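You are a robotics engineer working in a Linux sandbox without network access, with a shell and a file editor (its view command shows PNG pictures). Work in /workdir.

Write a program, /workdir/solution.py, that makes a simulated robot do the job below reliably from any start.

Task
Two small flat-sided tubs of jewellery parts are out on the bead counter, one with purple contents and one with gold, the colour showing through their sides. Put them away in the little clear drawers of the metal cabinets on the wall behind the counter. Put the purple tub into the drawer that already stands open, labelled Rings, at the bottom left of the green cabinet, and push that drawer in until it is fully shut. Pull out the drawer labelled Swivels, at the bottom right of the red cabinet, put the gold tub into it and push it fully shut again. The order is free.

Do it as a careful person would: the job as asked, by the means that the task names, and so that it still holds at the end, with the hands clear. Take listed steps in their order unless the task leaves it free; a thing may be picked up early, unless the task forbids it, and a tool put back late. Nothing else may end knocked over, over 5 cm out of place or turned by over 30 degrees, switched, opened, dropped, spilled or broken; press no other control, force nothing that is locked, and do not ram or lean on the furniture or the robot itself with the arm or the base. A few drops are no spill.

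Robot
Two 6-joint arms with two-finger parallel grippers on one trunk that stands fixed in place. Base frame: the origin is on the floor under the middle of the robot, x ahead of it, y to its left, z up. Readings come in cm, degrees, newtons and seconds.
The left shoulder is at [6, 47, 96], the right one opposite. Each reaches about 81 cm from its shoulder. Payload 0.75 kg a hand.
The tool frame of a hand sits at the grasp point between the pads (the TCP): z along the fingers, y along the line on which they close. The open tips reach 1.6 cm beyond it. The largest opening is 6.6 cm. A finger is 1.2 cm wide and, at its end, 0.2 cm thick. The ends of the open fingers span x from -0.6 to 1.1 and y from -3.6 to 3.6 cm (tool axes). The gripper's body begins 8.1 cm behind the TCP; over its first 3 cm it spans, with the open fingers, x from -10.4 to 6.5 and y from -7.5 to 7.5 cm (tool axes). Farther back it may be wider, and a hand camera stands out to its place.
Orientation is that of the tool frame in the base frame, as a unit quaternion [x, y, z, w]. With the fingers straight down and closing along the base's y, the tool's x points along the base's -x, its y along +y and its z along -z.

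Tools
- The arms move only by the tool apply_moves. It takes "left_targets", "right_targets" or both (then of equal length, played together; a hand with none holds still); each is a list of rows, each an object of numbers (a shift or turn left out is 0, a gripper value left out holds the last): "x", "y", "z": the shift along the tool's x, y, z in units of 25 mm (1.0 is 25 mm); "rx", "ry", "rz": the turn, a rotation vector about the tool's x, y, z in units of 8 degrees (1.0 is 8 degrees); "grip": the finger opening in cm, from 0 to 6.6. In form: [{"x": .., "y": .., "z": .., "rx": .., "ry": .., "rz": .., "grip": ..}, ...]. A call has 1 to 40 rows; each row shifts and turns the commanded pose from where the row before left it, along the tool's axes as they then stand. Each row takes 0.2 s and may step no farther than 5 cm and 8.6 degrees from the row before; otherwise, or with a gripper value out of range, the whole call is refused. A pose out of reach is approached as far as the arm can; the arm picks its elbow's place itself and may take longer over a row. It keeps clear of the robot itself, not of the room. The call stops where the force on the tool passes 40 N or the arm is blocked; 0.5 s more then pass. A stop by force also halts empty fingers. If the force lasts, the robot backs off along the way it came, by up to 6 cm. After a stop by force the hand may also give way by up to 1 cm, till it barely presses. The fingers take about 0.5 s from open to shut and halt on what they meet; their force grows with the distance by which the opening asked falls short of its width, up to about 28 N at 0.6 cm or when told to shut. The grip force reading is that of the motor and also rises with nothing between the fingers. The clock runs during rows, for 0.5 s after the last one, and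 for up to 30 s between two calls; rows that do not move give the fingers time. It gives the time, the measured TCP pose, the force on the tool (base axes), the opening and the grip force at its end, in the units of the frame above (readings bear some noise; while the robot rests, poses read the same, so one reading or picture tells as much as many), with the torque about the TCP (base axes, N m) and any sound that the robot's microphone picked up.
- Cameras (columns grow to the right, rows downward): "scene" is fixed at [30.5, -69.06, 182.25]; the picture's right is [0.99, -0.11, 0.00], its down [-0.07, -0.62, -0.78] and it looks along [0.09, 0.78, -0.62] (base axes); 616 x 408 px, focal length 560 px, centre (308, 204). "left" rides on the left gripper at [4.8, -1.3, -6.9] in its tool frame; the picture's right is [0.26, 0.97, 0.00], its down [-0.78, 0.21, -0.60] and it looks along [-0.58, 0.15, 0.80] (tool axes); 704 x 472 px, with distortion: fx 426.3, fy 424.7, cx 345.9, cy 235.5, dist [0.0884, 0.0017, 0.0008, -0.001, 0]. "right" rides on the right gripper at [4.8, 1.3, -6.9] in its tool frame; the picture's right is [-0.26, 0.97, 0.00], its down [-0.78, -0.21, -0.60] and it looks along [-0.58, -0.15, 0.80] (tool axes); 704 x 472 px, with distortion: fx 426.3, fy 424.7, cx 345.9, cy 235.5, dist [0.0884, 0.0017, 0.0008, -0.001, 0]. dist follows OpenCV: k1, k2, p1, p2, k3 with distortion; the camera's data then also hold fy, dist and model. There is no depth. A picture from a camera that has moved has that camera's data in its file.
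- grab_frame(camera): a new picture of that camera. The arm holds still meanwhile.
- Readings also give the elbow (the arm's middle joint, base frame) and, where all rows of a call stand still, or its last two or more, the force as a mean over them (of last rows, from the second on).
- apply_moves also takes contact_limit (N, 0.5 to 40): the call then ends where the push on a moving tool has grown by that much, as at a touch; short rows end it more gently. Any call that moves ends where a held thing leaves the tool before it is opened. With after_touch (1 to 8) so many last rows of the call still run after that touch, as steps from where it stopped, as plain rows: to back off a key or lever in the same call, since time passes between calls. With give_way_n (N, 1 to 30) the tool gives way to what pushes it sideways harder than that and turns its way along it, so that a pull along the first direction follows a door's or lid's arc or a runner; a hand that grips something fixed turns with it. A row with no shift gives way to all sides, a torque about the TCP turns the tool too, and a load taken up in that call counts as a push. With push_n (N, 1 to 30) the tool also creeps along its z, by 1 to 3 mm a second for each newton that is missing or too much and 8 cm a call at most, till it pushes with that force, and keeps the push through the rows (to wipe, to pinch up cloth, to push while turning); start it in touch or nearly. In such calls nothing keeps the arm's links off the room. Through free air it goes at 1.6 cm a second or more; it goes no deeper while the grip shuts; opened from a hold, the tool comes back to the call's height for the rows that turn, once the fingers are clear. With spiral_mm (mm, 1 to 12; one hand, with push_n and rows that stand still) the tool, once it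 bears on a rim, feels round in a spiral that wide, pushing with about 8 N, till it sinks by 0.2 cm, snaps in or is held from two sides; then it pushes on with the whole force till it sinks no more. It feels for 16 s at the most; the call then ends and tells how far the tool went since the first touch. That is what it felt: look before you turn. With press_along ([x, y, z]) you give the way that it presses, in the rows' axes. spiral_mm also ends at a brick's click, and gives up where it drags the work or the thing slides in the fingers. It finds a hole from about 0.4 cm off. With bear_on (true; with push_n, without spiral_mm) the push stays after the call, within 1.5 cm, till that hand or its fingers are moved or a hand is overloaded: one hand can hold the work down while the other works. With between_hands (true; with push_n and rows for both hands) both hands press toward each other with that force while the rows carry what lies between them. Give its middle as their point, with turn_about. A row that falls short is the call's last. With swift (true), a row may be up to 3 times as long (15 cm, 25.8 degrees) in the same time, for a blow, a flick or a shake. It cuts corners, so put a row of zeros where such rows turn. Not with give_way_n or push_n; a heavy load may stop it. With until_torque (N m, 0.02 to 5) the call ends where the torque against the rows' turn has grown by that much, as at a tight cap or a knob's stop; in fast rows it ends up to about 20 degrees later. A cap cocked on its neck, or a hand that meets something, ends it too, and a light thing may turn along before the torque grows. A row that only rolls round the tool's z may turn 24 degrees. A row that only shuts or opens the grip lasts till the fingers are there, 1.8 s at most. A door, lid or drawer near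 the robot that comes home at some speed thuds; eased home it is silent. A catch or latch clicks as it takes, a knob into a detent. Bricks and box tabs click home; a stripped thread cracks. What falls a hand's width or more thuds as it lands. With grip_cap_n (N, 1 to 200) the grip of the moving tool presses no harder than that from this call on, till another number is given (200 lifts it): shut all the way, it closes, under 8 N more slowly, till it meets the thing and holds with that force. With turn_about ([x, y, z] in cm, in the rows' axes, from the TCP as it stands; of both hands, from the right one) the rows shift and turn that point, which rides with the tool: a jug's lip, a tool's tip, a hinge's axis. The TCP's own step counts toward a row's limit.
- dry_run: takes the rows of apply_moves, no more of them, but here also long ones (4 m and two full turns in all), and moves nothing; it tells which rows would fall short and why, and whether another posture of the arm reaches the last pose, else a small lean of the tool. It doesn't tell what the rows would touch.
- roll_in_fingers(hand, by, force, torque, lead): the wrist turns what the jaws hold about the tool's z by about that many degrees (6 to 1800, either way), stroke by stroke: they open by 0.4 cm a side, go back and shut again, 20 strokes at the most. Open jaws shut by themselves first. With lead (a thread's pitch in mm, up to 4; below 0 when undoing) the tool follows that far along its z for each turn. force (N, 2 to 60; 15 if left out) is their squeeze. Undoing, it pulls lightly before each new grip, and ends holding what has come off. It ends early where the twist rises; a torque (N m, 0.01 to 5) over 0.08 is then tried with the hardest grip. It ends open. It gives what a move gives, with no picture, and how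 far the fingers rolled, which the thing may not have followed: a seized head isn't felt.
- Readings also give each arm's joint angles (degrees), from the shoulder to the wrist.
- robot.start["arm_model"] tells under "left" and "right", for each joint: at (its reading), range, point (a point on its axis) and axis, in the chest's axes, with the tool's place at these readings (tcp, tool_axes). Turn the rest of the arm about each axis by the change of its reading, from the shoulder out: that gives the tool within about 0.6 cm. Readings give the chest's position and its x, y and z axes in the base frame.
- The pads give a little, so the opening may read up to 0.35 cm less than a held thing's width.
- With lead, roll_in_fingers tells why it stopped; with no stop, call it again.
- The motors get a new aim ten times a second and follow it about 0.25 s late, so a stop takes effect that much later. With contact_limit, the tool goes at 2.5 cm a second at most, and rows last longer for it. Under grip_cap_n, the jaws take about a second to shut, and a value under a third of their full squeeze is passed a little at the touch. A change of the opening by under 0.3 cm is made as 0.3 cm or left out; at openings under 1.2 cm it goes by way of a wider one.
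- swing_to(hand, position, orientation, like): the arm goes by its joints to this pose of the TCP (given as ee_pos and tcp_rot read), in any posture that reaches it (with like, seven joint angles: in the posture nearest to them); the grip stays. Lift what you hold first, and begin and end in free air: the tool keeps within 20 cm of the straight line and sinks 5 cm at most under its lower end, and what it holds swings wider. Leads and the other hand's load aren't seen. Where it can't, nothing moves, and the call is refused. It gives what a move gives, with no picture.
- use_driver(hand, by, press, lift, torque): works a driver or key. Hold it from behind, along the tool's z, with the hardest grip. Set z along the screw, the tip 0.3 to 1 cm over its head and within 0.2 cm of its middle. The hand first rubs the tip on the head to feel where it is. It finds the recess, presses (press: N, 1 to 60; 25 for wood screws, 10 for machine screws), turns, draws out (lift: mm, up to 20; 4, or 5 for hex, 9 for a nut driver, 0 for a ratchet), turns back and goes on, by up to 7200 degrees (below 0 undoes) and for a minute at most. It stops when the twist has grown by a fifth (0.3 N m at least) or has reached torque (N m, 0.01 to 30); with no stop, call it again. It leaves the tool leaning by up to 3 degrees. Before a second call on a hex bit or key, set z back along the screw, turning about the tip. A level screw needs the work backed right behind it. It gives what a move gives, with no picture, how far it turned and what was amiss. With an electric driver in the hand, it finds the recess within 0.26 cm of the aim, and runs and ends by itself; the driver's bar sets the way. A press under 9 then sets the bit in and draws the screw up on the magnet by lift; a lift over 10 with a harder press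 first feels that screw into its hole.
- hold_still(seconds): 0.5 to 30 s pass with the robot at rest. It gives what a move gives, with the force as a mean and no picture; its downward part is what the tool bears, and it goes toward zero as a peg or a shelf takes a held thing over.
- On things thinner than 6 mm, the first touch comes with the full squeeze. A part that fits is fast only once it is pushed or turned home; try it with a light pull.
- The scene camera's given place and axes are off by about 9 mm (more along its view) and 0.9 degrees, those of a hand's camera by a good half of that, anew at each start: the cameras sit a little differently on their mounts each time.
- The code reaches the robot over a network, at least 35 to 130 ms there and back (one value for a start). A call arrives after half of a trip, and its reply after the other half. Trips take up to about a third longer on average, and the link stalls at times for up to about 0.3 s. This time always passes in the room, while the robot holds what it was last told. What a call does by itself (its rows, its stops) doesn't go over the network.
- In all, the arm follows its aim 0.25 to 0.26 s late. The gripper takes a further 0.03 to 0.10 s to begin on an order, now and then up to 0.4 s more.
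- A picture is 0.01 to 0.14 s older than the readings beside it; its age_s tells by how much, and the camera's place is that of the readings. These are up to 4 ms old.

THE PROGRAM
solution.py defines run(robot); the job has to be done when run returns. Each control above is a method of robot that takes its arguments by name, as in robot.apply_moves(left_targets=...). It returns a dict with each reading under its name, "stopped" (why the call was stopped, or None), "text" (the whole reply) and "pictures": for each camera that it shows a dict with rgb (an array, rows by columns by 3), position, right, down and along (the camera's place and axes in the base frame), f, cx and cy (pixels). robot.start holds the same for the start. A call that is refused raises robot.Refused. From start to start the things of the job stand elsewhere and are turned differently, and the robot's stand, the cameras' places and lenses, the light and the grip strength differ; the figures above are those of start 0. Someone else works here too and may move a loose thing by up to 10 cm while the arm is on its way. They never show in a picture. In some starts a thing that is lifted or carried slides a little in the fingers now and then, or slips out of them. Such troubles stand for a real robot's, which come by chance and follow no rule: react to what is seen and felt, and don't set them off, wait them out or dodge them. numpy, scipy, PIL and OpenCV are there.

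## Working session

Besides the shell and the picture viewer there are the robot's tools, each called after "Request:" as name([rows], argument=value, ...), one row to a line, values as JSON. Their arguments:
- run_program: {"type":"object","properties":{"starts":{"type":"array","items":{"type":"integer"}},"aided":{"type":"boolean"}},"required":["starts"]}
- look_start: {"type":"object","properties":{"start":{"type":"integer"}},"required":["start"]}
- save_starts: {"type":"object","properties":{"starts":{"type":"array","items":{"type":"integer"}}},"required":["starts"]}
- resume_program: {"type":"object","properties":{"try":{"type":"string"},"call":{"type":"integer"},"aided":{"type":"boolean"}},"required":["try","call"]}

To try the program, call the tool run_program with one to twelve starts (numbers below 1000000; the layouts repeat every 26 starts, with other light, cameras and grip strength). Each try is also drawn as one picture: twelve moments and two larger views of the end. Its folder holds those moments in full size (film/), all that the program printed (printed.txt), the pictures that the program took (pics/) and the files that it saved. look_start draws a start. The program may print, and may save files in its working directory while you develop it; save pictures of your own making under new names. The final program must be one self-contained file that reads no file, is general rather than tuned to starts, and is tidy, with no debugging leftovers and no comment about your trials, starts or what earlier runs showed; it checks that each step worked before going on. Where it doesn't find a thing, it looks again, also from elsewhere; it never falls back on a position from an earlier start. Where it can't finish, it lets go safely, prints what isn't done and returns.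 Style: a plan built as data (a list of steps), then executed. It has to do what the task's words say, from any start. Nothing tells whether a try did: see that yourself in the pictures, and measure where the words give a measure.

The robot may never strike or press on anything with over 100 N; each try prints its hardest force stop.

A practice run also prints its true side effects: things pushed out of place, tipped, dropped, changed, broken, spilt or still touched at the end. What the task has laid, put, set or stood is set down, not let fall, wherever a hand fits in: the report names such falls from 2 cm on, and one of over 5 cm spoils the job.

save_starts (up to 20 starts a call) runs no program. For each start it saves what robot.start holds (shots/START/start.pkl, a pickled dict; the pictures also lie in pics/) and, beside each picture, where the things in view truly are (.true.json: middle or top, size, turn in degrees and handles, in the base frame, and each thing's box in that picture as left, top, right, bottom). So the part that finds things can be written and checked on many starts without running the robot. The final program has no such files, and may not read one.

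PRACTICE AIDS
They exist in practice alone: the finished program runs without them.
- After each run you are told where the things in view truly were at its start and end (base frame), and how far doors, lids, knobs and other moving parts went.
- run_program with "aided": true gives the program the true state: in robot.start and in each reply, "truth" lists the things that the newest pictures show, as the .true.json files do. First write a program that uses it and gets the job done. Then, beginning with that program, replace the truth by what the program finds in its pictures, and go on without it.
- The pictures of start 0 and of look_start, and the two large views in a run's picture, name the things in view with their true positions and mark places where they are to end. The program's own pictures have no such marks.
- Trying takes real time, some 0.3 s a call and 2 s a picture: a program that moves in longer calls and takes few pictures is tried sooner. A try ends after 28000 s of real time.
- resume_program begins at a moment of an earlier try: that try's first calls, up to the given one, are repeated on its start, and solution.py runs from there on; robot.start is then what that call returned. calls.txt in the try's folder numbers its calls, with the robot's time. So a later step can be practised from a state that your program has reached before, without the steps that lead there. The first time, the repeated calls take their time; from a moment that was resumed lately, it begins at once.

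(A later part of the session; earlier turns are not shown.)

Request:
run_program(starts=[1040,1041,1042,1043,1044,1045,1046,1047,1048,1049,1050,1051])

```text
start 1040: the program ran to its end; ended at 199 s after 100 calls; force stops 0; side effects: none; picture: runs/027_start1040/film.png
truly, at the start (base frame, cm): rings tub middle [39.1, 5.9, 87.4], turned 98.0 degrees; rings drawer middle [61.4, 12.2, 100.4], slid to 11.5 (shut 0.0, open 11.5); swivels drawer middle [72.9, 26.2, 100.4], slid to 0.0 (shut 0.0, open 11.5); swivels tub middle [31.3, 21.9, 87.4], turned -159.0 degrees; kettle lid middle [41.1, -18.5, 107.5], turned to -0.0 degrees (shut 0.0, open 82.0); kettle middle [41.0, -21.3, 97.4], turned -90.0 degrees; portion cup middle [36.0, 37.8, 89.3], turned 0.0 degrees; portion cup middle [36.0, 46.8, 89.3], turned 0.0 degrees; bugles tub middle [70.1, 26.2, 120.1], turned -92.0 degrees; numbers tub middle [70.1, 26.2, 126.7], turned -87.0 degrees; drops tub middle [70.1, 34.4, 120.1], turned -92.0 degrees; tabs tub middle [70.1, 26.2, 113.5], turned -89.0 degrees; loops tub middle [70.1, 34.4, 113.5], turned -91.0 degrees; axles tub middle [70.1, 26.2, 133.3], turned -91.0 degrees; kettle base middle [41.0, -18.2, 87.1], turned -90.0 degrees; wheels tub middle [70.1, 34.4, 133.3], turned -89.0 degrees
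truly, at the end (base frame, cm): rings tub middle [70.4, 12.2, 100.3], turned -90.0 degrees; rings drawer middle [72.9, 12.2, 100.4], slid to -0.0 (shut 0.0, open 11.5); swivels drawer middle [72.9, 26.2, 100.4], slid to -0.0 (shut 0.0, open 11.5); swivels tub middle [71.0, 26.2, 100.3], turned 88.0 degrees; kettle lid middle [41.1, -18.5, 107.5], turned to -0.0 degrees (shut 0.0, open 82.0); portion cup middle [36.0, 46.8, 89.3], turned 0.0 degrees; portion cup middle [36.0, 37.8, 89.3], turned 0.0 degrees; kettle middle [41.0, -21.3, 97.4], turned -90.0 degrees; sequin spoon middle [36.0, 56.8, 86.7], turned 0.0 degrees; tubes tub middle [70.1, 50.8, 120.1], turned -91.0 degrees; staples tub middle [70.1, 50.8, 126.7], turned -93.0 degrees; nibs tub middle [70.1, 42.6, 126.7], turned -88.0 degrees; drops tub middle [70.1, 34.4, 120.1], turned -92.0 degrees; hinges tub middle [70.1, 50.8, 133.3], turned -89.0 degrees; knobs tub middle [70.1, 42.6, 133.3], turned -92.0 degrees; loops tub middle [70.1, 34.4, 113.5], turned -91.0 degrees
truly, parts that move: rings drawer slides from 0 (shut) to 115 (open) mm: 115 at the start, -0 to 115 on the way, -0 at the end; swivels drawer slides from 0 (shut) to 115 (open) mm: 0 at the start, 0 to 115 on the way, -0 at the end; kettle lid turns from 0 (shut) to 82 (open) degrees: -0 at the start, -0 to -0 on the way, -0 at the end; snow drawer slides from 0 (shut) to 115 (open) mm: -0 at the start, -0 to -0 on the way, -0 at the end; wax drawer slides from 0 (shut) to 115 (open) mm: 0 at the start, 0 to 0 on the way, 0 at the end; suns drawer slides from 0 (shut) to 115 (open) mm: 0 at the start, 0 to 0 on the way, 0 at the end; crowns drawer slides from 0 (shut) to 115 (open) mm: 0 at the start, 0 to 0 on the way, 0 at the end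; labels drawer slides from 0 (shut) to 115 (open) mm: 0 at the start, 0 to 0 on the way, 0 at the end
Both tubs are put away and both drawers are shut.

start 1041: the program ran to its end; ended at 200 s after 107 calls; force stops 0; side effects: none; picture: runs/027_start1041/film.png
truly, at the start (base frame, cm): rings tub middle [32.5, -21.7, 87.4], turned 173.0 degrees; rings compartment top [59.6, -22.8, 98.8], turned -90.0 degrees; rings drawer middle [61.4, -22.8, 100.4], slid to 11.5 (shut 0.0, open 11.5); swivels drawer middle [72.9, -8.8, 100.4], slid to 0.0 (shut 0.0, open 11.5); swivels tub middle [28.0, -12.3, 87.4], turned -165.0 degrees; kettle lid middle [41.1, -53.5, 107.5], turned to -0.0 degrees (shut 0.0, open 82.0); spare jar cap middle [38.0, 51.0, 94.1], turned -90.0 degrees; kettle middle [41.0, -56.3, 97.4], turned -90.0 degrees; glass gravel jar cap middle [38.0, 63.0, 94.1], turned -90.0 degrees; spare jar middle [38.0, 51.0, 90.2], turned -90.0 degrees; kettle switch middle [31.3, -58.7, 89.8], turned to 0.0 degrees (shut 0.0, open 14.0); kettle base middle [41.0, -53.2, 87.1], turned -90.0 degrees; glass gravel jar middle [38.0, 63.0, 90.2], turned -90.0 degrees; sequin bowl middle [41.6, 33.0, 88.8], turned 0.0 degrees; measuring jug middle [51.5, 65.0, 93.2], turned 0.0 degrees; bead jar cap middle [38.0, 75.0, 94.1], turned -90.0 degrees
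truly, at the end (base frame, cm): rings drawer middle [72.9, -22.8, 100.4], slid to -0.0 (shut 0.0, open 11.5); swivels drawer middle [72.9, -8.8, 100.4], slid to -0.0 (shut 0.0, open 11.5); spare jar cap middle [38.0, 51.0, 94.1], turned -90.0 degrees; glass gravel jar cap middle [38.0, 63.0, 94.1], turned -90.0 degrees; spare jar middle [38.0, 51.0, 90.2], turned -90.0 degrees; kettle middle [41.0, -56.3, 97.4], turned -90.0 degrees; glass gravel jar middle [38.0, 63.0, 90.2], turned -90.0 degrees; sequin bowl middle [41.6, 33.0, 88.8], turned 0.0 degrees; measuring jug middle [51.5, 65.0, 93.2], turned 0.0 degrees; bead jar cap middle [38.0, 75.0, 94.1], turned -90.0 degrees; kettle base middle [41.0, -53.2, 87.1], turned -90.0 degrees; boats tub middle [70.1, -39.2, 120.1], turned -92.0 degrees; bead jar middle [38.0, 75.0, 90.2], turned -90.0 degrees; noses tub middle [70.1, -39.2, 126.7], turned -90.0 degrees; sticks tub middle [70.1, -47.4, 133.3], turned -87.0 degrees; ferrules tub middle [70.1, -39.2, 133.3], turned -89.0 degrees
truly, parts that move: rings drawer slides from 0 (shut) to 115 (open) mm: 115 at the start, -0 to 115 on the way, -0 at the end; swivels drawer slides from 0 (shut) to 115 (open) mm: 0 at the start, 0 to 115 on the way, -0 at the end; kettle lid turns from 0 (shut) to 82 (open) degrees: -0 at the start, -0 to -0 on the way, -0 at the end; kettle switch turns from 0 (shut) to 14 (open) degrees: 0 at the start, 0 to 0 on the way, 0 at the end; snow drawer slides from 0 (shut) to 115 (open) mm: -0 at the start, -0 to -0 on the way, -0 at the end; wax drawer slides from 0 (shut) to 115 (open) mm: 0 at the start, 0 to 0 on the way, 0 at the end; crowns drawer slides from 0 (shut) to 115 (open) mm: 0 at the start, 0 to 0 on the way, 0 at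 the end; suns drawer slides from 0 (shut) to 115 (open) mm: 0 at the start, 0 to 0 on the way, 0 at the end
Both tubs are put away and both drawers are shut.

start 1042: the program ran to its end; ended at 207 s after 106 calls; force stops 0; side effects: none; picture: runs/027_start1042/film.png
truly, at the start (base frame, cm): rings tub middle [33.2, -26.3, 87.4], turned -34.0 degrees; rings compartment top [59.6, -22.8, 98.8], turned -90.0 degrees; rings drawer middle [61.4, -22.8, 100.4], slid to 11.5 (shut 0.0, open 11.5); swivels drawer middle [72.9, -8.8, 100.4], slid to 0.0 (shut 0.0, open 11.5); swivels tub middle [36.2, -2.6, 87.4], turned -26.0 degrees; kettle lid middle [41.1, -53.5, 107.5], turned to -0.0 degrees (shut 0.0, open 82.0); spare jar cap middle [38.0, 51.0, 94.1], turned -90.0 degrees; kettle middle [41.0, -56.3, 97.4], turned -90.0 degrees; glass gravel jar cap middle [38.0, 63.0, 94.1], turned -90.0 degrees; spare jar middle [38.0, 51.0, 90.2], turned -90.0 degrees; kettle switch middle [31.3, -58.7, 89.8], turned to 0.0 degrees (shut 0.0, open 14.0); kettle base middle [41.0, -53.2, 87.1], turned -90.0 degrees; glass gravel jar middle [38.0, 63.0, 90.2], turned -90.0 degrees; measuring jug middle [51.5, 65.0, 93.2], turned 0.0 degrees; bead jar cap middle [38.0, 75.0, 94.1], turned -90.0 degrees; sequin bowl middle [49.9, 33.0, 88.8], turned 0.0 degrees
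truly, at the end (base frame, cm): rings drawer middle [72.9, -22.8, 100.4], slid to -0.0 (shut 0.0, open 11.5); swivels drawer middle [72.9, -8.8, 100.4], slid to -0.0 (shut 0.0, open 11.5); swivels tub middle [71.0, -8.3, 100.3], turned 100.0 degrees; spare jar cap middle [38.0, 51.0, 94.1], turned -90.0 degrees; glass gravel jar cap middle [38.0, 63.0, 94.1], turned -90.0 degrees; spare jar middle [38.0, 51.0, 90.2], turned -90.0 degrees; kettle middle [41.0, -56.3, 97.4], turned -90.0 degrees; glass gravel jar middle [38.0, 63.0, 90.2], turned -90.0 degrees; measuring jug middle [51.5, 65.0, 93.2], turned 0.0 degrees; bead jar cap middle [38.0, 75.0, 94.1], turned -90.0 degrees; sequin bowl middle [49.9, 33.0, 88.8], turned 0.0 degrees; boats tub middle [70.1, -39.2, 120.1], turned -92.0 degrees; noses tub middle [70.1, -39.2, 126.7], turned -90.0 degrees; bead jar middle [38.0, 75.0, 90.2], turned -90.0 degrees; clouds tub middle [70.1, -39.2, 113.5], turned -94.0 degrees; ferrules tub middle [70.1, -39.2, 133.3], turned -89.0 degrees
truly, parts that move: rings drawer slides from 0 (shut) to 115 (open) mm: 115 at the start, -0 to 115 on the way, -0 at the end; swivels drawer slides from 0 (shut) to 115 (open) mm: 0 at the start, 0 to 113 on the way, -0 at the end; kettle lid turns from 0 (shut) to 82 (open) degrees: -0 at the start, -0 to -0 on the way, -0 at the end; kettle switch turns from 0 (shut) to 14 (open) degrees: 0 at the start, 0 to 0 on the way, 0 at the end; snow drawer slides from 0 (shut) to 115 (open) mm: -0 at the start, -0 to -0 on the way, -0 at the end; wax drawer slides from 0 (shut) to 115 (open) mm: 0 at the start, 0 to 0 on the way, 0 at the end; crowns drawer slides from 0 (shut) to 115 (open) mm: 0 at the start, 0 to 0 on the way, 0 at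 the end; suns drawer slides from 0 (shut) to 115 (open) mm: 0 at the start, 0 to 0 on the way, 0 at the end
Both tubs are put away and both drawers are shut.

start 1043: the program ran to its end; ended at 197 s after 109 calls; force stops 0; side effects: none; picture: runs/027_start1043/film.png
truly, at the start (base frame, cm): rings tub middle [40.9, -19.8, 87.4], turned 5.0 degrees; rings compartment top [59.6, -22.8, 98.8], turned -90.0 degrees; rings drawer middle [61.4, -22.8, 100.4], slid to 11.5 (shut 0.0, open 11.5); swivels drawer middle [72.9, -8.8, 100.4], slid to 0.0 (shut 0.0, open 11.5); swivels tub middle [32.5, -9.0, 87.4], turned -113.0 degrees; spare jar cap middle [38.0, 51.0, 94.1], turned -90.0 degrees; spare jar middle [38.0, 51.0, 90.2], turned -90.0 degrees; glass gravel jar cap middle [38.0, 63.0, 94.1], turned -90.0 degrees; sequin bowl middle [38.0, 38.8, 88.8], turned 0.0 degrees; glass gravel jar middle [38.0, 63.0, 90.2], turned -90.0 degrees; measuring jug middle [51.5, 65.0, 93.2], turned 0.0 degrees; bead jar cap middle [38.0, 75.0, 94.1], turned -90.0 degrees; kettle lid middle [41.1, -53.5, 107.5], turned to -0.0 degrees (shut 0.0, open 82.0); sequin spoon middle [36.0, 24.8, 86.7], turned 0.0 degrees; bead jar middle [38.0, 75.0, 90.2], turned -90.0 degrees; portion cup middle [36.0, 14.8, 89.3], turned 0.0 degrees
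truly, at the end (base frame, cm): rings drawer middle [72.9, -22.8, 100.4], slid to -0.0 (shut 0.0, open 11.5); swivels drawer middle [72.9, -8.8, 100.4], slid to -0.0 (shut 0.0, open 11.5); spare jar cap middle [38.0, 51.0, 94.1], turned -90.0 degrees; spare jar middle [38.0, 51.0, 90.2], turned -90.0 degrees; glass gravel jar cap middle [38.0, 63.0, 94.1], turned -90.0 degrees; kettle middle [41.0, -56.3, 97.4], turned -90.0 degrees; sequin bowl middle [38.0, 38.8, 88.8], turned 0.0 degrees; glass gravel jar middle [38.0, 63.0, 90.2], turned -90.0 degrees; kettle base middle [41.0, -53.2, 87.1], turned -90.0 degrees; measuring jug middle [51.5, 65.0, 93.2], turned 0.0 degrees; bead jar cap middle [38.0, 75.0, 94.1], turned -90.0 degrees; sequin spoon middle [36.0, 24.8, 86.7], turned 0.0 degrees; bead jar middle [38.0, 75.0, 90.2], turned -90.0 degrees; ferrules tub middle [70.1, -39.2, 133.3], turned -89.0 degrees; boats drawer middle [72.9, -39.2, 120.2], slid to 0.0 (shut 0.0, open 11.5); noses drawer middle [72.9, -39.2, 126.8], slid to 0.0 (shut 0.0, open 11.5)
truly, parts that move: rings drawer slides from 0 (shut) to 115 (open) mm: 115 at the start, -0 to 115 on the way, -0 at the end; swivels drawer slides from 0 (shut) to 115 (open) mm: 0 at the start, 0 to 115 on the way, -0 at the end; kettle lid turns from 0 (shut) to 82 (open) degrees: -0 at the start, -0 to -0 on the way, -0 at the end; snow drawer slides from 0 (shut) to 115 (open) mm: -0 at the start, -0 to -0 on the way, -0 at the end; wax drawer slides from 0 (shut) to 115 (open) mm: 0 at the start, 0 to 0 on the way, 0 at the end; crowns drawer slides from 0 (shut) to 115 (open) mm: 0 at the start, 0 to 0 on the way, 0 at the end; suns drawer slides from 0 (shut) to 115 (open) mm: 0 at the start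, 0 to 0 on the way, 0 at the end; labels drawer slides from 0 (shut) to 115 (open) mm: 0 at the start, 0 to 0 on the way, 0 at the end
Both tubs are put away and both drawers are shut.

start 1044: the program ran to its end; ended at 222 s after 116 calls; force stops 1, the hardest at 40 N; side effects: none; picture: runs/027_start1044/film.png
truly, at the start (base frame, cm): rings tub middle [28.2, 2.2, 87.4], turned -174.0 degrees; rings compartment top [59.6, -2.8, 98.8], turned -90.0 degrees; rings drawer middle [61.4, -2.8, 100.4], slid to 11.5 (shut 0.0, open 11.5); swivels drawer middle [72.9, 11.2, 100.4], slid to 0.0 (shut 0.0, open 11.5); swivels tub middle [38.0, 14.3, 87.4], turned 72.0 degrees; swivels compartment top [71.1, 11.2, 98.8], turned -90.0 degrees; kettle lid middle [41.1, -33.5, 107.5], turned to -0.0 degrees (shut 0.0, open 82.0); kettle middle [41.0, -36.3, 97.4], turned -90.0 degrees; kettle switch middle [31.3, -38.7, 89.8], turned to 0.0 degrees (shut 0.0, open 14.0); sequin bowl middle [38.0, 57.4, 88.8], turned 0.0 degrees; sequin spoon middle [36.0, 43.4, 86.7], turned 0.0 degrees; portion cup middle [36.0, 33.4, 89.3], turned 0.0 degrees; spare jar cap middle [38.0, 71.0, 94.1], turned -90.0 degrees; kettle base middle [41.0, -33.2, 87.1], turned -90.0 degrees; portion cup middle [36.0, 24.4, 89.3], turned 0.0 degrees; spare jar middle [38.0, 71.0, 90.2], turned -90.0 degrees
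truly, at the end (base frame, cm): rings tub middle [70.8, -2.2, 100.3], turned -89.0 degrees; rings compartment top [71.1, -2.8, 98.8], turned -90.0 degrees; rings drawer middle [72.9, -2.8, 100.4], slid to -0.0 (shut 0.0, open 11.5); swivels drawer middle [72.9, 11.2, 100.4], slid to -0.0 (shut 0.0, open 11.5); swivels tub middle [70.4, 11.2, 100.3], turned 91.0 degrees; swivels compartment top [71.1, 11.2, 98.8], turned -90.0 degrees; kettle lid middle [41.1, -33.5, 107.5], turned to -0.0 degrees (shut 0.0, open 82.0); kettle middle [41.0, -36.3, 97.4], turned -90.0 degrees; kettle switch middle [31.3, -38.7, 89.8], turned to 0.0 degrees (shut 0.0, open 14.0); portion cup middle [36.0, 33.4, 89.3], turned 0.0 degrees; kettle base middle [41.0, -33.2, 87.1], turned -90.0 degrees; seals tub middle [70.1, -43.8, 113.5], turned -87.0 degrees; berries tub middle [70.1, -35.6, 120.1], turned -87.0 degrees; portion cup middle [36.0, 24.4, 89.3], turned 0.0 degrees; wings tub middle [70.1, -35.6, 126.7], turned -92.0 degrees; frames tub middle [70.1, -35.6, 113.5], turned -94.0 degrees
truly, parts that move: rings drawer slides from 0 (shut) to 115 (open) mm: 115 at the start, -0 to 115 on the way, -0 at the end; swivels drawer slides from 0 (shut) to 115 (open) mm: 0 at the start, 0 to 115 on the way, -0 at the end; kettle lid turns from 0 (shut) to 82 (open) degrees: -0 at the start, -0 to -0 on the way, -0 at the end; kettle switch turns from 0 (shut) to 14 (open) degrees: 0 at the start, 0 to 0 on the way, 0 at the end; snow drawer slides from 0 (shut) to 115 (open) mm: -0 at the start, -0 to -0 on the way, -0 at the end; wax drawer slides from 0 (shut) to 115 (open) mm: 0 at the start, 0 to 0 on the way, 0 at the end; crowns drawer slides from 0 (shut) to 115 (open) mm: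 0 at the start, 0 to 0 on the way, 0 at the end; suns drawer slides from 0 (shut) to 115 (open) mm: 0 at the start, 0 to 0 on the way, 0 at the end
Both tubs are put away and both drawers are shut.

start 1045: the program ran to its end; ended at 189 s after 97 calls; force stops 0; side effects: none; picture: runs/027_start1045/film.png
truly, at the start (base frame, cm): rings tub middle [33.4, 15.2, 87.4], turned -124.0 degrees; rings drawer middle [61.4, 12.2, 100.4], slid to 11.5 (shut 0.0, open 11.5); swivels drawer middle [72.9, 26.2, 100.4], slid to 0.0 (shut 0.0, open 11.5); swivels tub middle [40.6, 26.1, 87.4], turned -91.0 degrees; kettle lid middle [41.1, -18.5, 107.5], turned to -0.0 degrees (shut 0.0, open 82.0); kettle switch middle [31.3, -23.7, 89.8], turned to 0.0 degrees (shut 0.0, open 14.0); kettle middle [41.0, -21.3, 97.4], turned -90.0 degrees; portion cup middle [45.5, 35.0, 89.3], turned 0.0 degrees; portion cup middle [45.5, 44.0, 89.3], turned 0.0 degrees; kettle base middle [41.0, -18.2, 87.1], turned -90.0 degrees; seals tub middle [70.1, -28.8, 113.5], turned -87.0 degrees; coins tub middle [70.1, -28.8, 106.9], turned -92.0 degrees; cones tub middle [70.1, 26.2, 106.9], turned -89.0 degrees
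truly, at the end (base frame, cm): rings tub middle [70.6, 12.1, 100.3], turned -93.0 degrees; rings drawer middle [72.9, 12.2, 100.4], slid to -0.0 (shut 0.0, open 11.5); swivels drawer middle [72.9, 26.2, 100.4], slid to -0.0 (shut 0.0, open 11.5); swivels tub middle [71.3, 26.2, 100.3], turned 89.0 degrees; swivels compartment top [71.1, 26.2, 98.8], turned -90.0 degrees; kettle lid middle [41.1, -18.5, 107.5], turned to -0.0 degrees (shut 0.0, open 82.0); portion cup middle [45.5, 44.0, 89.3], turned 0.0 degrees; kettle switch middle [31.3, -23.7, 89.8], turned to 0.0 degrees (shut 0.0, open 14.0); kettle middle [41.0, -21.3, 97.4], turned -90.0 degrees; portion cup middle [45.5, 35.0, 89.3], turned 0.0 degrees; drops tub middle [70.1, 34.4, 120.1], turned -92.0 degrees; loops tub middle [70.1, 34.4, 113.5], turned -91.0 degrees; drops drawer middle [72.9, 34.4, 120.2], slid to 0.0 (shut 0.0, open 11.5); kettle base middle [41.0, -18.2, 87.1], turned -90.0 degrees; letters drawer middle [72.9, 34.4, 126.8], slid to 0.0 (shut 0.0, open 11.5); loops drawer middle [72.9, 34.4, 113.6], slid to 0.0 (shut 0.0, open 11.5)
truly, parts that move: rings drawer slides from 0 (shut) to 115 (open) mm: 115 at the start, -0 to 115 on the way, -0 at the end; swivels drawer slides from 0 (shut) to 115 (open) mm: 0 at the start, 0 to 115 on the way, -0 at the end; kettle lid turns from 0 (shut) to 82 (open) degrees: -0 at the start, -0 to -0 on the way, -0 at the end; kettle switch turns from 0 (shut) to 14 (open) degrees: 0 at the start, 0 to 0 on the way, 0 at the end; snow drawer slides from 0 (shut) to 115 (open) mm: -0 at the start, -0 to -0 on the way, -0 at the end; wax drawer slides from 0 (shut) to 115 (open) mm: 0 at the start, 0 to 0 on the way, 0 at the end; suns drawer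 slides from 0 (shut) to 115 (open) mm: 0 at the start, 0 to 0 on the way, 0 at the end; crowns drawer slides from 0 (shut) to 115 (open) mm: 0 at the start, 0 to 0 on the way, 0 at the end
Both tubs are put away and both drawers are shut.

start 1046: the program ran to its end; ended at 194 s after 99 calls; force stops 0; side effects: none; picture: runs/027_start1046/film.png
truly, at the start (base frame, cm): rings tub middle [34.3, -35.3, 87.4], turned -162.0 degrees; rings compartment top [59.6, -32.8, 98.8], turned -90.0 degrees; rings drawer middle [61.4, -32.8, 100.4], slid to 11.5 (shut 0.0, open 11.5); swivels drawer middle [72.9, -18.8, 100.4], slid to 0.0 (shut 0.0, open 11.5); swivels tub middle [30.1, -19.5, 87.4], turned -180.0 degrees; spare jar cap middle [38.0, 41.0, 94.1], turned -90.0 degrees; glass gravel jar cap middle [38.0, 53.0, 94.1], turned -90.0 degrees; spare jar middle [38.0, 41.0, 90.2], turned -90.0 degrees; glass gravel jar middle [38.0, 53.0, 90.2], turned -90.0 degrees; bead jar cap middle [38.0, 65.0, 94.1], turned -90.0 degrees; measuring jug middle [51.5, 55.0, 93.2], turned 0.0 degrees; bead jar middle [38.0, 65.0, 90.2], turned -90.0 degrees; sequin bowl middle [38.0, 27.1, 88.8], turned 0.0 degrees; dice drawer middle [72.9, 44.4, 113.6], slid to -0.0 (shut 0.0, open 11.5); crimps tub middle [70.1, 44.4, 100.3], turned -90.0 degrees; corks drawer middle [72.9, 52.6, 113.6], slid to 0.0 (shut 0.0, open 11.5)
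truly, at the end (base frame, cm): rings tub middle [70.6, -32.6, 100.3], turned -98.0 degrees; rings drawer middle [72.9, -32.8, 100.4], slid to -0.0 (shut 0.0, open 11.5); swivels drawer middle [72.9, -18.8, 100.4], slid to -0.0 (shut 0.0, open 11.5); swivels tub middle [70.7, -18.8, 100.3], turned -83.0 degrees; spare jar cap middle [38.0, 41.0, 94.1], turned -90.0 degrees; glass gravel jar cap middle [38.0, 53.0, 94.1], turned -90.0 degrees; spare jar middle [38.0, 41.0, 90.2], turned -90.0 degrees; glass gravel jar middle [38.0, 53.0, 90.2], turned -90.0 degrees; bead jar cap middle [38.0, 65.0, 94.1], turned -90.0 degrees; measuring jug middle [51.5, 55.0, 93.2], turned 0.0 degrees; bead jar middle [38.0, 65.0, 90.2], turned -90.0 degrees; sequin bowl middle [38.0, 27.1, 88.8], turned 0.0 degrees; boats tub middle [70.1, -49.2, 120.1], turned -92.0 degrees; fish tub middle [70.1, -41.0, 120.1], turned -89.0 degrees; noses tub middle [70.1, -49.2, 126.7], turned -90.0 degrees; clouds tub middle [70.1, -49.2, 113.5], turned -94.0 degrees
truly, parts that move: rings drawer slides from 0 (shut) to 115 (open) mm: 115 at the start, -0 to 115 on the way, -0 at the end; swivels drawer slides from 0 (shut) to 115 (open) mm: 0 at the start, 0 to 115 on the way, -0 at the end; dice drawer slides from 0 (shut) to 115 (open) mm: -0 at the start, -0 to -0 on the way, -0 at the end; corks drawer slides from 0 (shut) to 115 (open) mm: 0 at the start, 0 to 0 on the way, 0 at the end; snow drawer slides from 0 (shut) to 115 (open) mm: -0 at the start, -0 to -0 on the way, -0 at the end; wax drawer slides from 0 (shut) to 115 (open) mm: 0 at the start, 0 to 0 on the way, 0 at the end; crowns drawer slides from 0 (shut) to 115 (open) mm: 0 at the start, 0 to 0 on the way, 0 at the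 end; suns drawer slides from 0 (shut) to 115 (open) mm: 0 at the start, 0 to 0 on the way, 0 at the end
Both tubs are put away and both drawers are shut.

start 1047: the program ran to its end; ended at 191 s after 104 calls; force stops 0; side effects: none; picture: runs/027_start1047/film.png
truly, at the start (base frame, cm): rings tub middle [29.3, -17.9, 87.4], turned 151.0 degrees; rings compartment top [59.6, -22.8, 98.8], turned -90.0 degrees; rings drawer middle [61.4, -22.8, 100.4], slid to 11.5 (shut 0.0, open 11.5); swivels drawer middle [72.9, -8.8, 100.4], slid to 0.0 (shut 0.0, open 11.5); swivels tub middle [27.8, -2.7, 87.4], turned -169.0 degrees; spare jar cap middle [38.0, 51.0, 94.1], turned -90.0 degrees; glass gravel jar cap middle [38.0, 63.0, 94.1], turned -90.0 degrees; spare jar middle [38.0, 51.0, 90.2], turned -90.0 degrees; sequin bowl middle [38.0, 38.4, 88.8], turned 0.0 degrees; kettle lid middle [41.1, -53.5, 107.5], turned to -0.0 degrees (shut 0.0, open 82.0); glass gravel jar middle [38.0, 63.0, 90.2], turned -90.0 degrees; measuring jug middle [51.5, 65.0, 93.2], turned 0.0 degrees; bead jar cap middle [38.0, 75.0, 94.1], turned -90.0 degrees; sequin spoon middle [36.0, 24.4, 86.7], turned 0.0 degrees; bead jar middle [38.0, 75.0, 90.2], turned -90.0 degrees; kettle middle [41.0, -56.3, 97.4], turned -90.0 degrees
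truly, at the end (base frame, cm): rings drawer middle [72.9, -22.8, 100.4], slid to -0.0 (shut 0.0, open 11.5); swivels drawer middle [72.9, -8.8, 100.4], slid to -0.0 (shut 0.0, open 11.5); kettle lid middle [41.1, -53.5, 107.5], turned to -0.0 degrees (shut 0.0, open 82.0); spare jar cap middle [38.0, 51.0, 94.1], turned -90.0 degrees; glass gravel jar cap middle [38.0, 63.0, 94.1], turned -90.0 degrees; spare jar middle [38.0, 51.0, 90.2], turned -90.0 degrees; kettle middle [41.0, -56.3, 97.4], turned -90.0 degrees; sequin bowl middle [38.0, 38.4, 88.8], turned 0.0 degrees; glass gravel jar middle [38.0, 63.0, 90.2], turned -90.0 degrees; measuring jug middle [51.5, 65.0, 93.2], turned 0.0 degrees; bead jar cap middle [38.0, 75.0, 94.1], turned -90.0 degrees; kettle base middle [41.0, -53.2, 87.1], turned -90.0 degrees; sequin spoon middle [36.0, 24.4, 86.7], turned 0.0 degrees; bead jar middle [38.0, 75.0, 90.2], turned -90.0 degrees; flowers drawer middle [72.9, -47.4, 120.2], slid to -0.0 (shut 0.0, open 11.5); paws drawer middle [72.9, -47.4, 126.8], slid to -0.0 (shut 0.0, open 11.5)
truly, parts that move: rings drawer slides from 0 (shut) to 115 (open) mm: 115 at the start, -0 to 115 on the way, -0 at the end; swivels drawer slides from 0 (shut) to 115 (open) mm: 0 at the start, 0 to 111.9 on the way, -0 at the end; kettle lid turns from 0 (shut) to 82 (open) degrees: -0 at the start, -0 to -0 on the way, -0 at the end; snow drawer slides from 0 (shut) to 115 (open) mm: -0 at the start, -0 to -0 on the way, -0 at the end; wax drawer slides from 0 (shut) to 115 (open) mm: 0 at the start, 0 to 0 on the way, 0 at the end; crowns drawer slides from 0 (shut) to 115 (open) mm: 0 at the start, 0 to 0 on the way, 0 at the end; suns drawer slides from 0 (shut) to 115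 (open) mm: 0 at the start, 0 to 0 on the way, 0 at the end; labels drawer slides from 0 (shut) to 115 (open) mm: 0 at the start, 0 to 0 on the way, 0 at the end
Both tubs are put away and both drawers are shut.

start 1048: the program ran to its end; ended at 185 s after 99 calls; force stops 0; side effects: none; picture: runs/027_start1048/film.png
truly, at the start (base frame, cm): rings tub middle [32.0, 14.2, 87.4], turned 178.0 degrees; rings compartment top [59.6, 17.2, 98.8], turned -90.0 degrees; rings drawer middle [61.4, 17.2, 100.4], slid to 11.5 (shut 0.0, open 11.5); swivels drawer middle [72.9, 31.2, 100.4], slid to 0.0 (shut 0.0, open 11.5); swivels tub middle [36.8, 24.7, 87.4], turned 34.0 degrees; kettle lid middle [41.1, -13.5, 107.5], turned to -0.0 degrees (shut 0.0, open 82.0); portion cup middle [39.3, 40.0, 89.3], turned 0.0 degrees; kettle middle [41.0, -16.3, 97.4], turned -90.0 degrees; portion cup middle [39.3, 49.0, 89.3], turned 0.0 degrees; axles tub middle [70.1, 31.2, 133.3], turned -91.0 degrees; wheels tub middle [70.1, 39.4, 133.3], turned -89.0 degrees; bugles drawer middle [72.9, 31.2, 120.2], slid to -0.0 (shut 0.0, open 11.5); numbers drawer middle [72.9, 31.2, 126.8], slid to -0.0 (shut 0.0, open 11.5); cones tub middle [70.1, 31.2, 106.9], turned -89.0 degrees; tabs drawer middle [72.9, 31.2, 113.6], slid to -0.0 (shut 0.0, open 11.5); nibs tub middle [70.1, 47.6, 126.7], turned -88.0 degrees
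truly, at the end (base frame, cm): rings tub middle [70.8, 17.2, 100.3], turned 86.0 degrees; rings drawer middle [72.9, 17.2, 100.4], slid to -0.0 (shut 0.0, open 11.5); swivels drawer middle [72.9, 31.2, 100.4], slid to -0.0 (shut 0.0, open 11.5); swivels tub middle [70.7, 31.4, 100.3], turned -95.0 degrees; swivels compartment top [71.1, 31.2, 98.8], turned -90.0 degrees; portion cup middle [39.3, 49.0, 89.3], turned 0.0 degrees; portion cup middle [39.3, 40.0, 89.3], turned 0.0 degrees; kettle lid middle [41.1, -13.5, 107.5], turned to -0.0 degrees (shut 0.0, open 82.0); sequin spoon middle [39.3, 59.0, 86.7], turned 0.0 degrees; nibs tub middle [70.1, 47.6, 126.7], turned -88.0 degrees; kettle switch middle [31.3, -18.7, 89.8], turned to 0.0 degrees (shut 0.0, open 14.0); tubes tub middle [70.1, 55.8, 120.1], turned -91.0 degrees; staples tub middle [70.1, 55.8, 126.7], turned -93.0 degrees; knobs tub middle [70.1, 47.6, 133.3], turned -92.0 degrees; kettle middle [41.0, -16.3, 97.4], turned -90.0 degrees; wheels tub middle [70.1, 39.4, 133.3], turned -89.0 degrees
truly, parts that move: rings drawer slides from 0 (shut) to 115 (open) mm: 115 at the start, -0 to 115 on the way, -0 at the end; swivels drawer slides from 0 (shut) to 115 (open) mm: 0 at the start, 0 to 115 on the way, -0 at the end; kettle lid turns from 0 (shut) to 82 (open) degrees: -0 at the start, -0 to -0 on the way, -0 at the end; bugles drawer slides from 0 (shut) to 115 (open) mm: -0 at the start, -0 to -0 on the way, -0 at the end; numbers drawer slides from 0 (shut) to 115 (open) mm: -0 at the start, -0 to -0 on the way, -0 at the end; tabs drawer slides from 0 (shut) to 115 (open) mm: -0 at the start, -0 to -0 on the way, -0 at the end; snow drawer slides from 0 (shut) to 115 (open) mm: -0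 at the start, -0 to -0 on the way, -0 at the end; wax drawer slides from 0 (shut) to 115 (open) mm: 0 at the start, 0 to 0 on the way, 0 at the end
Both tubs are put away and both drawers are shut.

start 1049: the program ran to its end; ended at 268 s after 145 calls; force stops 2, the hardest at 40 N; side effects: none; picture: runs/027_start1049/film.png
truly, at the start (base frame, cm): rings tub middle [41.2, -3.5, 87.4], turned -92.0 degrees; rings compartment top [59.6, 2.2, 98.8], turned -90.0 degrees; rings drawer middle [61.4, 2.2, 100.4], slid to 11.5 (shut 0.0, open 11.5); swivels drawer middle [72.9, 16.2, 100.4], slid to 0.0 (shut 0.0, open 11.5); swivels tub middle [32.9, 10.1, 87.4], turned 137.0 degrees; kettle lid middle [41.1, -28.5, 107.5], turned to -0.0 degrees (shut 0.0, open 82.0); kettle middle [41.0, -31.3, 97.4], turned -90.0 degrees; kettle switch middle [31.3, -33.7, 89.8], turned to 0.0 degrees (shut 0.0, open 14.0); portion cup middle [41.8, 34.0, 89.3], turned 0.0 degrees; sequin spoon middle [41.8, 44.0, 86.7], turned 0.0 degrees; sequin bowl middle [43.8, 58.0, 88.8], turned 0.0 degrees; kettle base middle [41.0, -28.2, 87.1], turned -90.0 degrees; portion cup middle [41.8, 25.0, 89.3], turned 0.0 degrees; spare jar cap middle [38.0, 76.0, 94.1], turned -90.0 degrees; lockets tub middle [70.1, 49.0, 113.5], turned -88.0 degrees; spare jar middle [38.0, 76.0, 90.2], turned -90.0 degrees
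truly, at the end (base frame, cm): rings tub middle [72.5, 1.7, 100.3], turned -91.0 degrees; rings drawer middle [72.9, 2.2, 100.4], slid to -0.0 (shut 0.0, open 11.5); swivels drawer middle [72.9, 16.2, 100.4], slid to -0.0 (shut 0.0, open 11.5); swivels tub middle [70.4, 16.1, 100.3], turned 91.0 degrees; swivels compartment top [71.1, 16.2, 98.8], turned -90.0 degrees; kettle lid middle [41.1, -28.5, 107.5], turned to -0.0 degrees (shut 0.0, open 82.0); kettle middle [41.0, -31.3, 97.4], turned -90.0 degrees; kettle switch middle [31.3, -33.7, 89.8], turned to 0.0 degrees (shut 0.0, open 14.0); portion cup middle [41.8, 34.0, 89.3], turned 0.0 degrees; sequin bowl middle [43.8, 58.0, 88.8], turned 0.0 degrees; sequin spoon middle [41.8, 44.0, 86.7], turned 0.0 degrees; tacks tub middle [70.1, 49.0, 126.7], turned -92.0 degrees; tubes tub middle [70.1, 40.8, 120.1], turned -91.0 degrees; lockets tub middle [70.1, 49.0, 113.5], turned -88.0 degrees; staples tub middle [70.1, 40.8, 126.7], turned -93.0 degrees; moons tub middle [70.1, 57.2, 120.1], turned -93.0 degrees
truly, parts that move: rings drawer slides from 0 (shut) to 115 (open) mm: 115 at the start, -0 to 115 on the way, -0 at the end; swivels drawer slides from 0 (shut) to 115 (open) mm: 0 at the start, 0 to 114.4 on the way, -0 at the end; kettle lid turns from 0 (shut) to 82 (open) degrees: -0 at the start, -0 to -0 on the way, -0 at the end; kettle switch turns from 0 (shut) to 14 (open) degrees: 0 at the start, 0 to 0 on the way, 0 at the end; snow drawer slides from 0 (shut) to 115 (open) mm: -0 at the start, -0 to -0 on the way, -0 at the end; wax drawer slides from 0 (shut) to 115 (open) mm: 0 at the start, 0 to 0 on the way, 0 at the end; crowns drawer slides from 0 (shut) to 115 (open) mm: 0 at the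 start, 0 to 0 on the way, 0 at the end; suns drawer slides from 0 (shut) to 115 (open) mm: 0 at the start, 0 to 0 on the way, 0 at the end
Both tubs are put away and both drawers are shut.

start 1050: the program ran to its end; ended at 203 s after 107 calls; force stops 0; side effects: none; picture: runs/027_start1050/film.png
truly, at the start (base frame, cm): rings tub middle [29.7, -1.1, 87.4], turned -70.0 degrees; rings compartment top [59.6, 2.2, 98.8], turned -90.0 degrees; rings drawer middle [61.4, 2.2, 100.4], slid to 11.5 (shut 0.0, open 11.5); swivels drawer middle [72.9, 16.2, 100.4], slid to 0.0 (shut 0.0, open 11.5); swivels tub middle [26.9, 16.8, 87.4], turned -74.0 degrees; kettle lid middle [41.1, -28.5, 107.5], turned to -0.0 degrees (shut 0.0, open 82.0); kettle middle [41.0, -31.3, 97.4], turned -90.0 degrees; kettle switch middle [31.3, -33.7, 89.8], turned to 0.0 degrees (shut 0.0, open 14.0); sequin bowl middle [38.0, 54.7, 88.8], turned 0.0 degrees; sequin spoon middle [36.0, 40.7, 86.7], turned 0.0 degrees; portion cup middle [36.0, 30.7, 89.3], turned 0.0 degrees; kettle base middle [41.0, -28.2, 87.1], turned -90.0 degrees; spare jar cap middle [38.0, 76.0, 94.1], turned -90.0 degrees; portion cup middle [36.0, 21.7, 89.3], turned 0.0 degrees; spare jar middle [38.0, 76.0, 90.2], turned -90.0 degrees; coins tub middle [70.1, -38.8, 106.9], turned -92.0 degrees
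truly, at the end (base frame, cm): rings tub middle [71.1, 2.0, 100.3], turned -87.0 degrees; rings drawer middle [72.9, 2.2, 100.4], slid to -0.0 (shut 0.0, open 11.5); swivels drawer middle [72.9, 16.2, 100.4], slid to -0.0 (shut 0.0, open 11.5); swivels tub middle [70.6, 16.2, 100.3], turned 95.0 degrees; swivels compartment top [71.1, 16.2, 98.8], turned -90.0 degrees; kettle lid middle [41.1, -28.5, 107.5], turned to -0.0 degrees (shut 0.0, open 82.0); kettle middle [41.0, -31.3, 97.4], turned -90.0 degrees; kettle switch middle [31.3, -33.7, 89.8], turned to 0.0 degrees (shut 0.0, open 14.0); kettle base middle [41.0, -28.2, 87.1], turned -90.0 degrees; portion cup middle [36.0, 30.7, 89.3], turned 0.0 degrees; nibs tub middle [70.1, 32.6, 126.7], turned -88.0 degrees; portion cup middle [36.0, 21.7, 89.3], turned 0.0 degrees; cords tub middle [70.1, 32.6, 113.5], turned -94.0 degrees; chains drawer middle [72.9, 40.8, 113.6], slid to -0.0 (shut 0.0, open 11.5); coins tub middle [70.1, -38.8, 106.9], turned -92.0 degrees; rhinestones tub middle [70.1, 32.6, 106.9], turned -92.0 degrees
truly, parts that move: rings drawer slides from 0 (shut) to 115 (open) mm: 115 at the start, -0 to 115 on the way, -0 at the end; swivels drawer slides from 0 (shut) to 115 (open) mm: 0 at the start, 0 to 115 on the way, -0 at the end; kettle lid turns from 0 (shut) to 82 (open) degrees: -0 at the start, -0 to -0 on the way, -0 at the end; kettle switch turns from 0 (shut) to 14 (open) degrees: 0 at the start, 0 to 0 on the way, 0 at the end; snow drawer slides from 0 (shut) to 115 (open) mm: -0 at the start, -0 to -0 on the way, -0 at the end; wax drawer slides from 0 (shut) to 115 (open) mm: 0 at the start, 0 to 0 on the way, 0 at the end; suns drawer slides from 0 (shut) to 115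 (open) mm: 0 at the start, 0 to 0 on the way, 0 at the end; crowns drawer slides from 0 (shut) to 115 (open) mm: 0 at the start, 0 to 0 on the way, 0 at the end
Both tubs are put away and both drawers are shut.

start 1051: the program ran to its end; ended at 198 s after 104 calls; force stops 1, the hardest at 40 N; side effects: none; picture: runs/027_start1051/film.png
truly, at the start (base frame, cm): rings tub middle [30.4, -16.0, 87.4], turned 86.0 degrees; rings compartment top [59.6, -22.8, 98.8], turned -90.0 degrees; rings drawer middle [61.4, -22.8, 100.4], slid to 11.5 (shut 0.0, open 11.5); swivels drawer middle [72.9, -8.8, 100.4], slid to 0.0 (shut 0.0, open 11.5); swivels tub middle [27.8, -8.0, 87.4], turned 162.0 degrees; spare jar cap middle [38.0, 51.0, 94.1], turned -90.0 degrees; spare jar middle [38.0, 51.0, 90.2], turned -90.0 degrees; glass gravel jar cap middle [38.0, 63.0, 94.1], turned -90.0 degrees; kettle lid middle [41.1, -53.5, 107.5], turned to -0.0 degrees (shut 0.0, open 82.0); glass gravel jar middle [38.0, 63.0, 90.2], turned -90.0 degrees; measuring jug middle [51.5, 65.0, 93.2], turned 0.0 degrees; bead jar cap middle [38.0, 75.0, 94.1], turned -90.0 degrees; sequin bowl middle [50.3, 33.0, 88.8], turned 0.0 degrees; bead jar middle [38.0, 75.0, 90.2], turned -90.0 degrees; fish tub middle [70.1, -31.0, 120.1], turned -89.0 degrees; kettle middle [41.0, -56.3, 97.4], turned -90.0 degrees
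truly, at the end (base frame, cm): rings tub middle [70.2, -22.7, 100.3], turned 93.0 degrees; rings compartment top [71.1, -22.8, 98.8], turned -90.0 degrees; rings drawer middle [72.9, -22.8, 100.4], slid to -0.0 (shut 0.0, open 11.5); swivels drawer middle [72.9, -8.8, 100.4], slid to -0.0 (shut 0.0, open 11.5); kettle lid middle [41.1, -53.5, 107.5], turned to -0.0 degrees (shut 0.0, open 82.0); spare jar cap middle [38.0, 51.0, 94.1], turned -90.0 degrees; spare jar middle [38.0, 51.0, 90.2], turned -90.0 degrees; glass gravel jar cap middle [38.0, 63.0, 94.1], turned -90.0 degrees; kettle middle [41.0, -56.3, 97.4], turned -90.0 degrees; glass gravel jar middle [38.0, 63.0, 90.2], turned -90.0 degrees; measuring jug middle [51.5, 65.0, 93.2], turned 0.0 degrees; kettle base middle [41.0, -53.2, 87.1], turned -90.0 degrees; bead jar cap middle [38.0, 75.0, 94.1], turned -90.0 degrees; sequin bowl middle [50.3, 33.0, 88.8], turned 0.0 degrees; flowers tub middle [70.1, -47.4, 120.1], turned -90.0 degrees; paws tub middle [70.1, -47.4, 126.7], turned -91.0 degrees
truly, parts that move: rings drawer slides from 0 (shut) to 115 (open) mm: 115 at the start, -0 to 115 on the way, -0 at the end; swivels drawer slides from 0 (shut) to 115 (open) mm: 0 at the start, 0 to 113.1 on the way, -0 at the end; kettle lid turns from 0 (shut) to 82 (open) degrees: -0 at the start, -0 to -0 on the way, -0 at the end; snow drawer slides from 0 (shut) to 115 (open) mm: -0 at the start, -0 to -0 on the way, -0 at the end; wax drawer slides from 0 (shut) to 115 (open) mm: 0 at the start, 0 to 0 on the way, 0 at the end; crowns drawer slides from 0 (shut) to 115 (open) mm: 0 at the start, 0 to 0 on the way, 0 at the end; suns drawer slides from 0 (shut) to 115 (open) mm: 0 at the start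, 0 to 0 on the way, 0 at the end; labels drawer slides from 0 (shut) to 115 (open) mm: 0 at the start, 0 to 0 on the way, 0 at the end
Both tubs are put away and both drawers are shut.
```

View /workdir/runs/027_start1041/film.png

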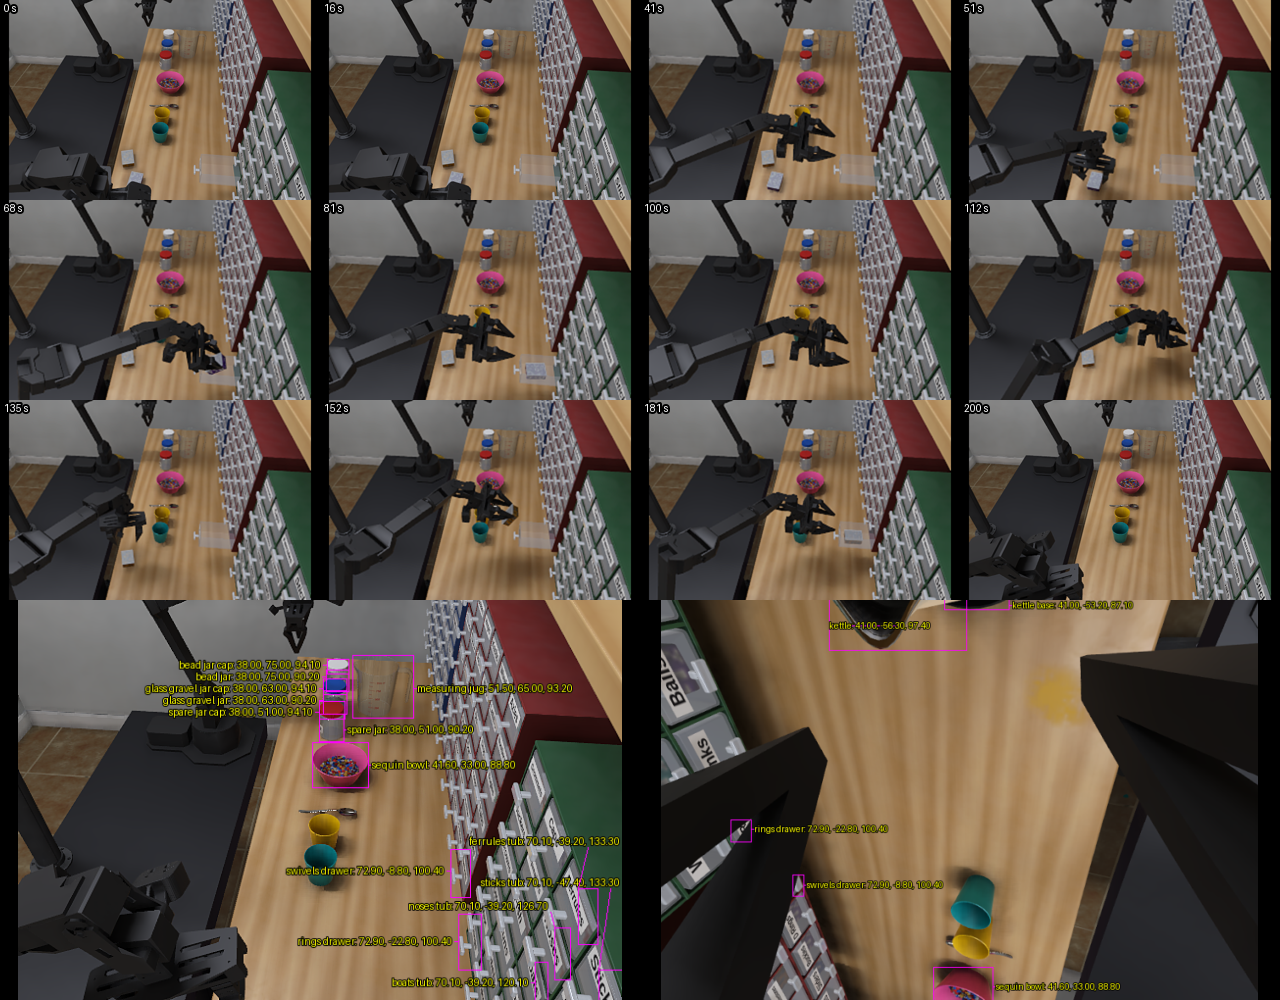

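```bash
cd /workdir/runs/027_start1041; ls . film pics | head -90; cat calls.txt | cut -c1-150 | sed -n 1,110p | grep -n -i "grab" | head -40; for s in 1044 1049 1051; do echo == $s; cat ../027_start$s/printed.txt; grep -n -i "stop" ../027_start$s/calls.txt | cut -c1-250; done
```

```text
.:
calls.txt
film
film.png
pics
printed.txt
solution.py

film:
00_0s.png
01_16s.png
02_41s.png
03_51s.png
04_68s.png
05_81s.png
06_100s.png
07_112s.png
08_135s.png
09_152s.png
10_181s.png
11_200s.png

pics:
000_left.json
000_left.png
000_right.json
000_right.png
000_scene.json
000_scene.png
001_scene.json
001_scene.png
002_scene.json
002_scene.png
005_right.json
005_right.png
007_right.json
007_right.png
008_scene.json
008_scene.png
010_right.json
010_right.png
014_right.json
014_right.png
018_right.json
018_right.png
025_right.json
025_right.png
028_right.json
028_right.png
030_right.json
030_right.png
034_right.json
034_right.png
042_right.json
042_right.png
045_right.json
045_right.png
055_right.json
055_right.png
059_right.json
059_right.png
063_right.json
063_right.png
065_right.json
065_right.png
077_right.json
077_right.png
078_scene.json
078_scene.png
080_right.json
080_right.png
084_right.json
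084_right.png
088_right.json
088_right.png
095_right.json
095_right.png
098_right.json
098_right.png
104_right.json
104_right.png
107_right.json
107_right.png
115_right.json
115_right.png
117_right.json
117_right.png
127_right.json
127_right.png
1:1 0.1 s grab_frame
2:2 15.6 s grab_frame
4:4 25.0 s grab_frame
6:6 29.9 s grab_frame
7:7 31.9 s grab_frame
9:9 36.8 s grab_frame
12:12 45.6 s grab_frame
14:14 50.9 s grab_frame
20:20 58.0 s grab_frame
22:22 62.7 s grab_frame
24:24 65.9 s grab_frame
27:27 69.1 s grab_frame
34:34 78.2 s grab_frame
36:36 80.8 s grab_frame
44:44 96.9 s grab_frame
47:47 101.4 s grab_frame
50:50 107.0 s grab_frame
52:52 110.5 s grab_frame
62:62 123.8 s grab_frame
63:63 125.5 s grab_frame
65:65 127.9 s grab_frame
68:68 134.8 s grab_frame
72:72 140.8 s grab_frame
78:78 148.2 s grab_frame
80:80 151.7 s grab_frame
86:86 158.2 s grab_frame
88:88 160.3 s grab_frame
95:95 174.0 s grab_frame
97:97 177.0 s grab_frame
105:105 193.6 s grab_frame
== 1044
Both tubs are put away and both drawers are shut.
== 1049
Both tubs are put away and both drawers are shut.
== 1051
Both tubs are put away and both drawers are shut.
```

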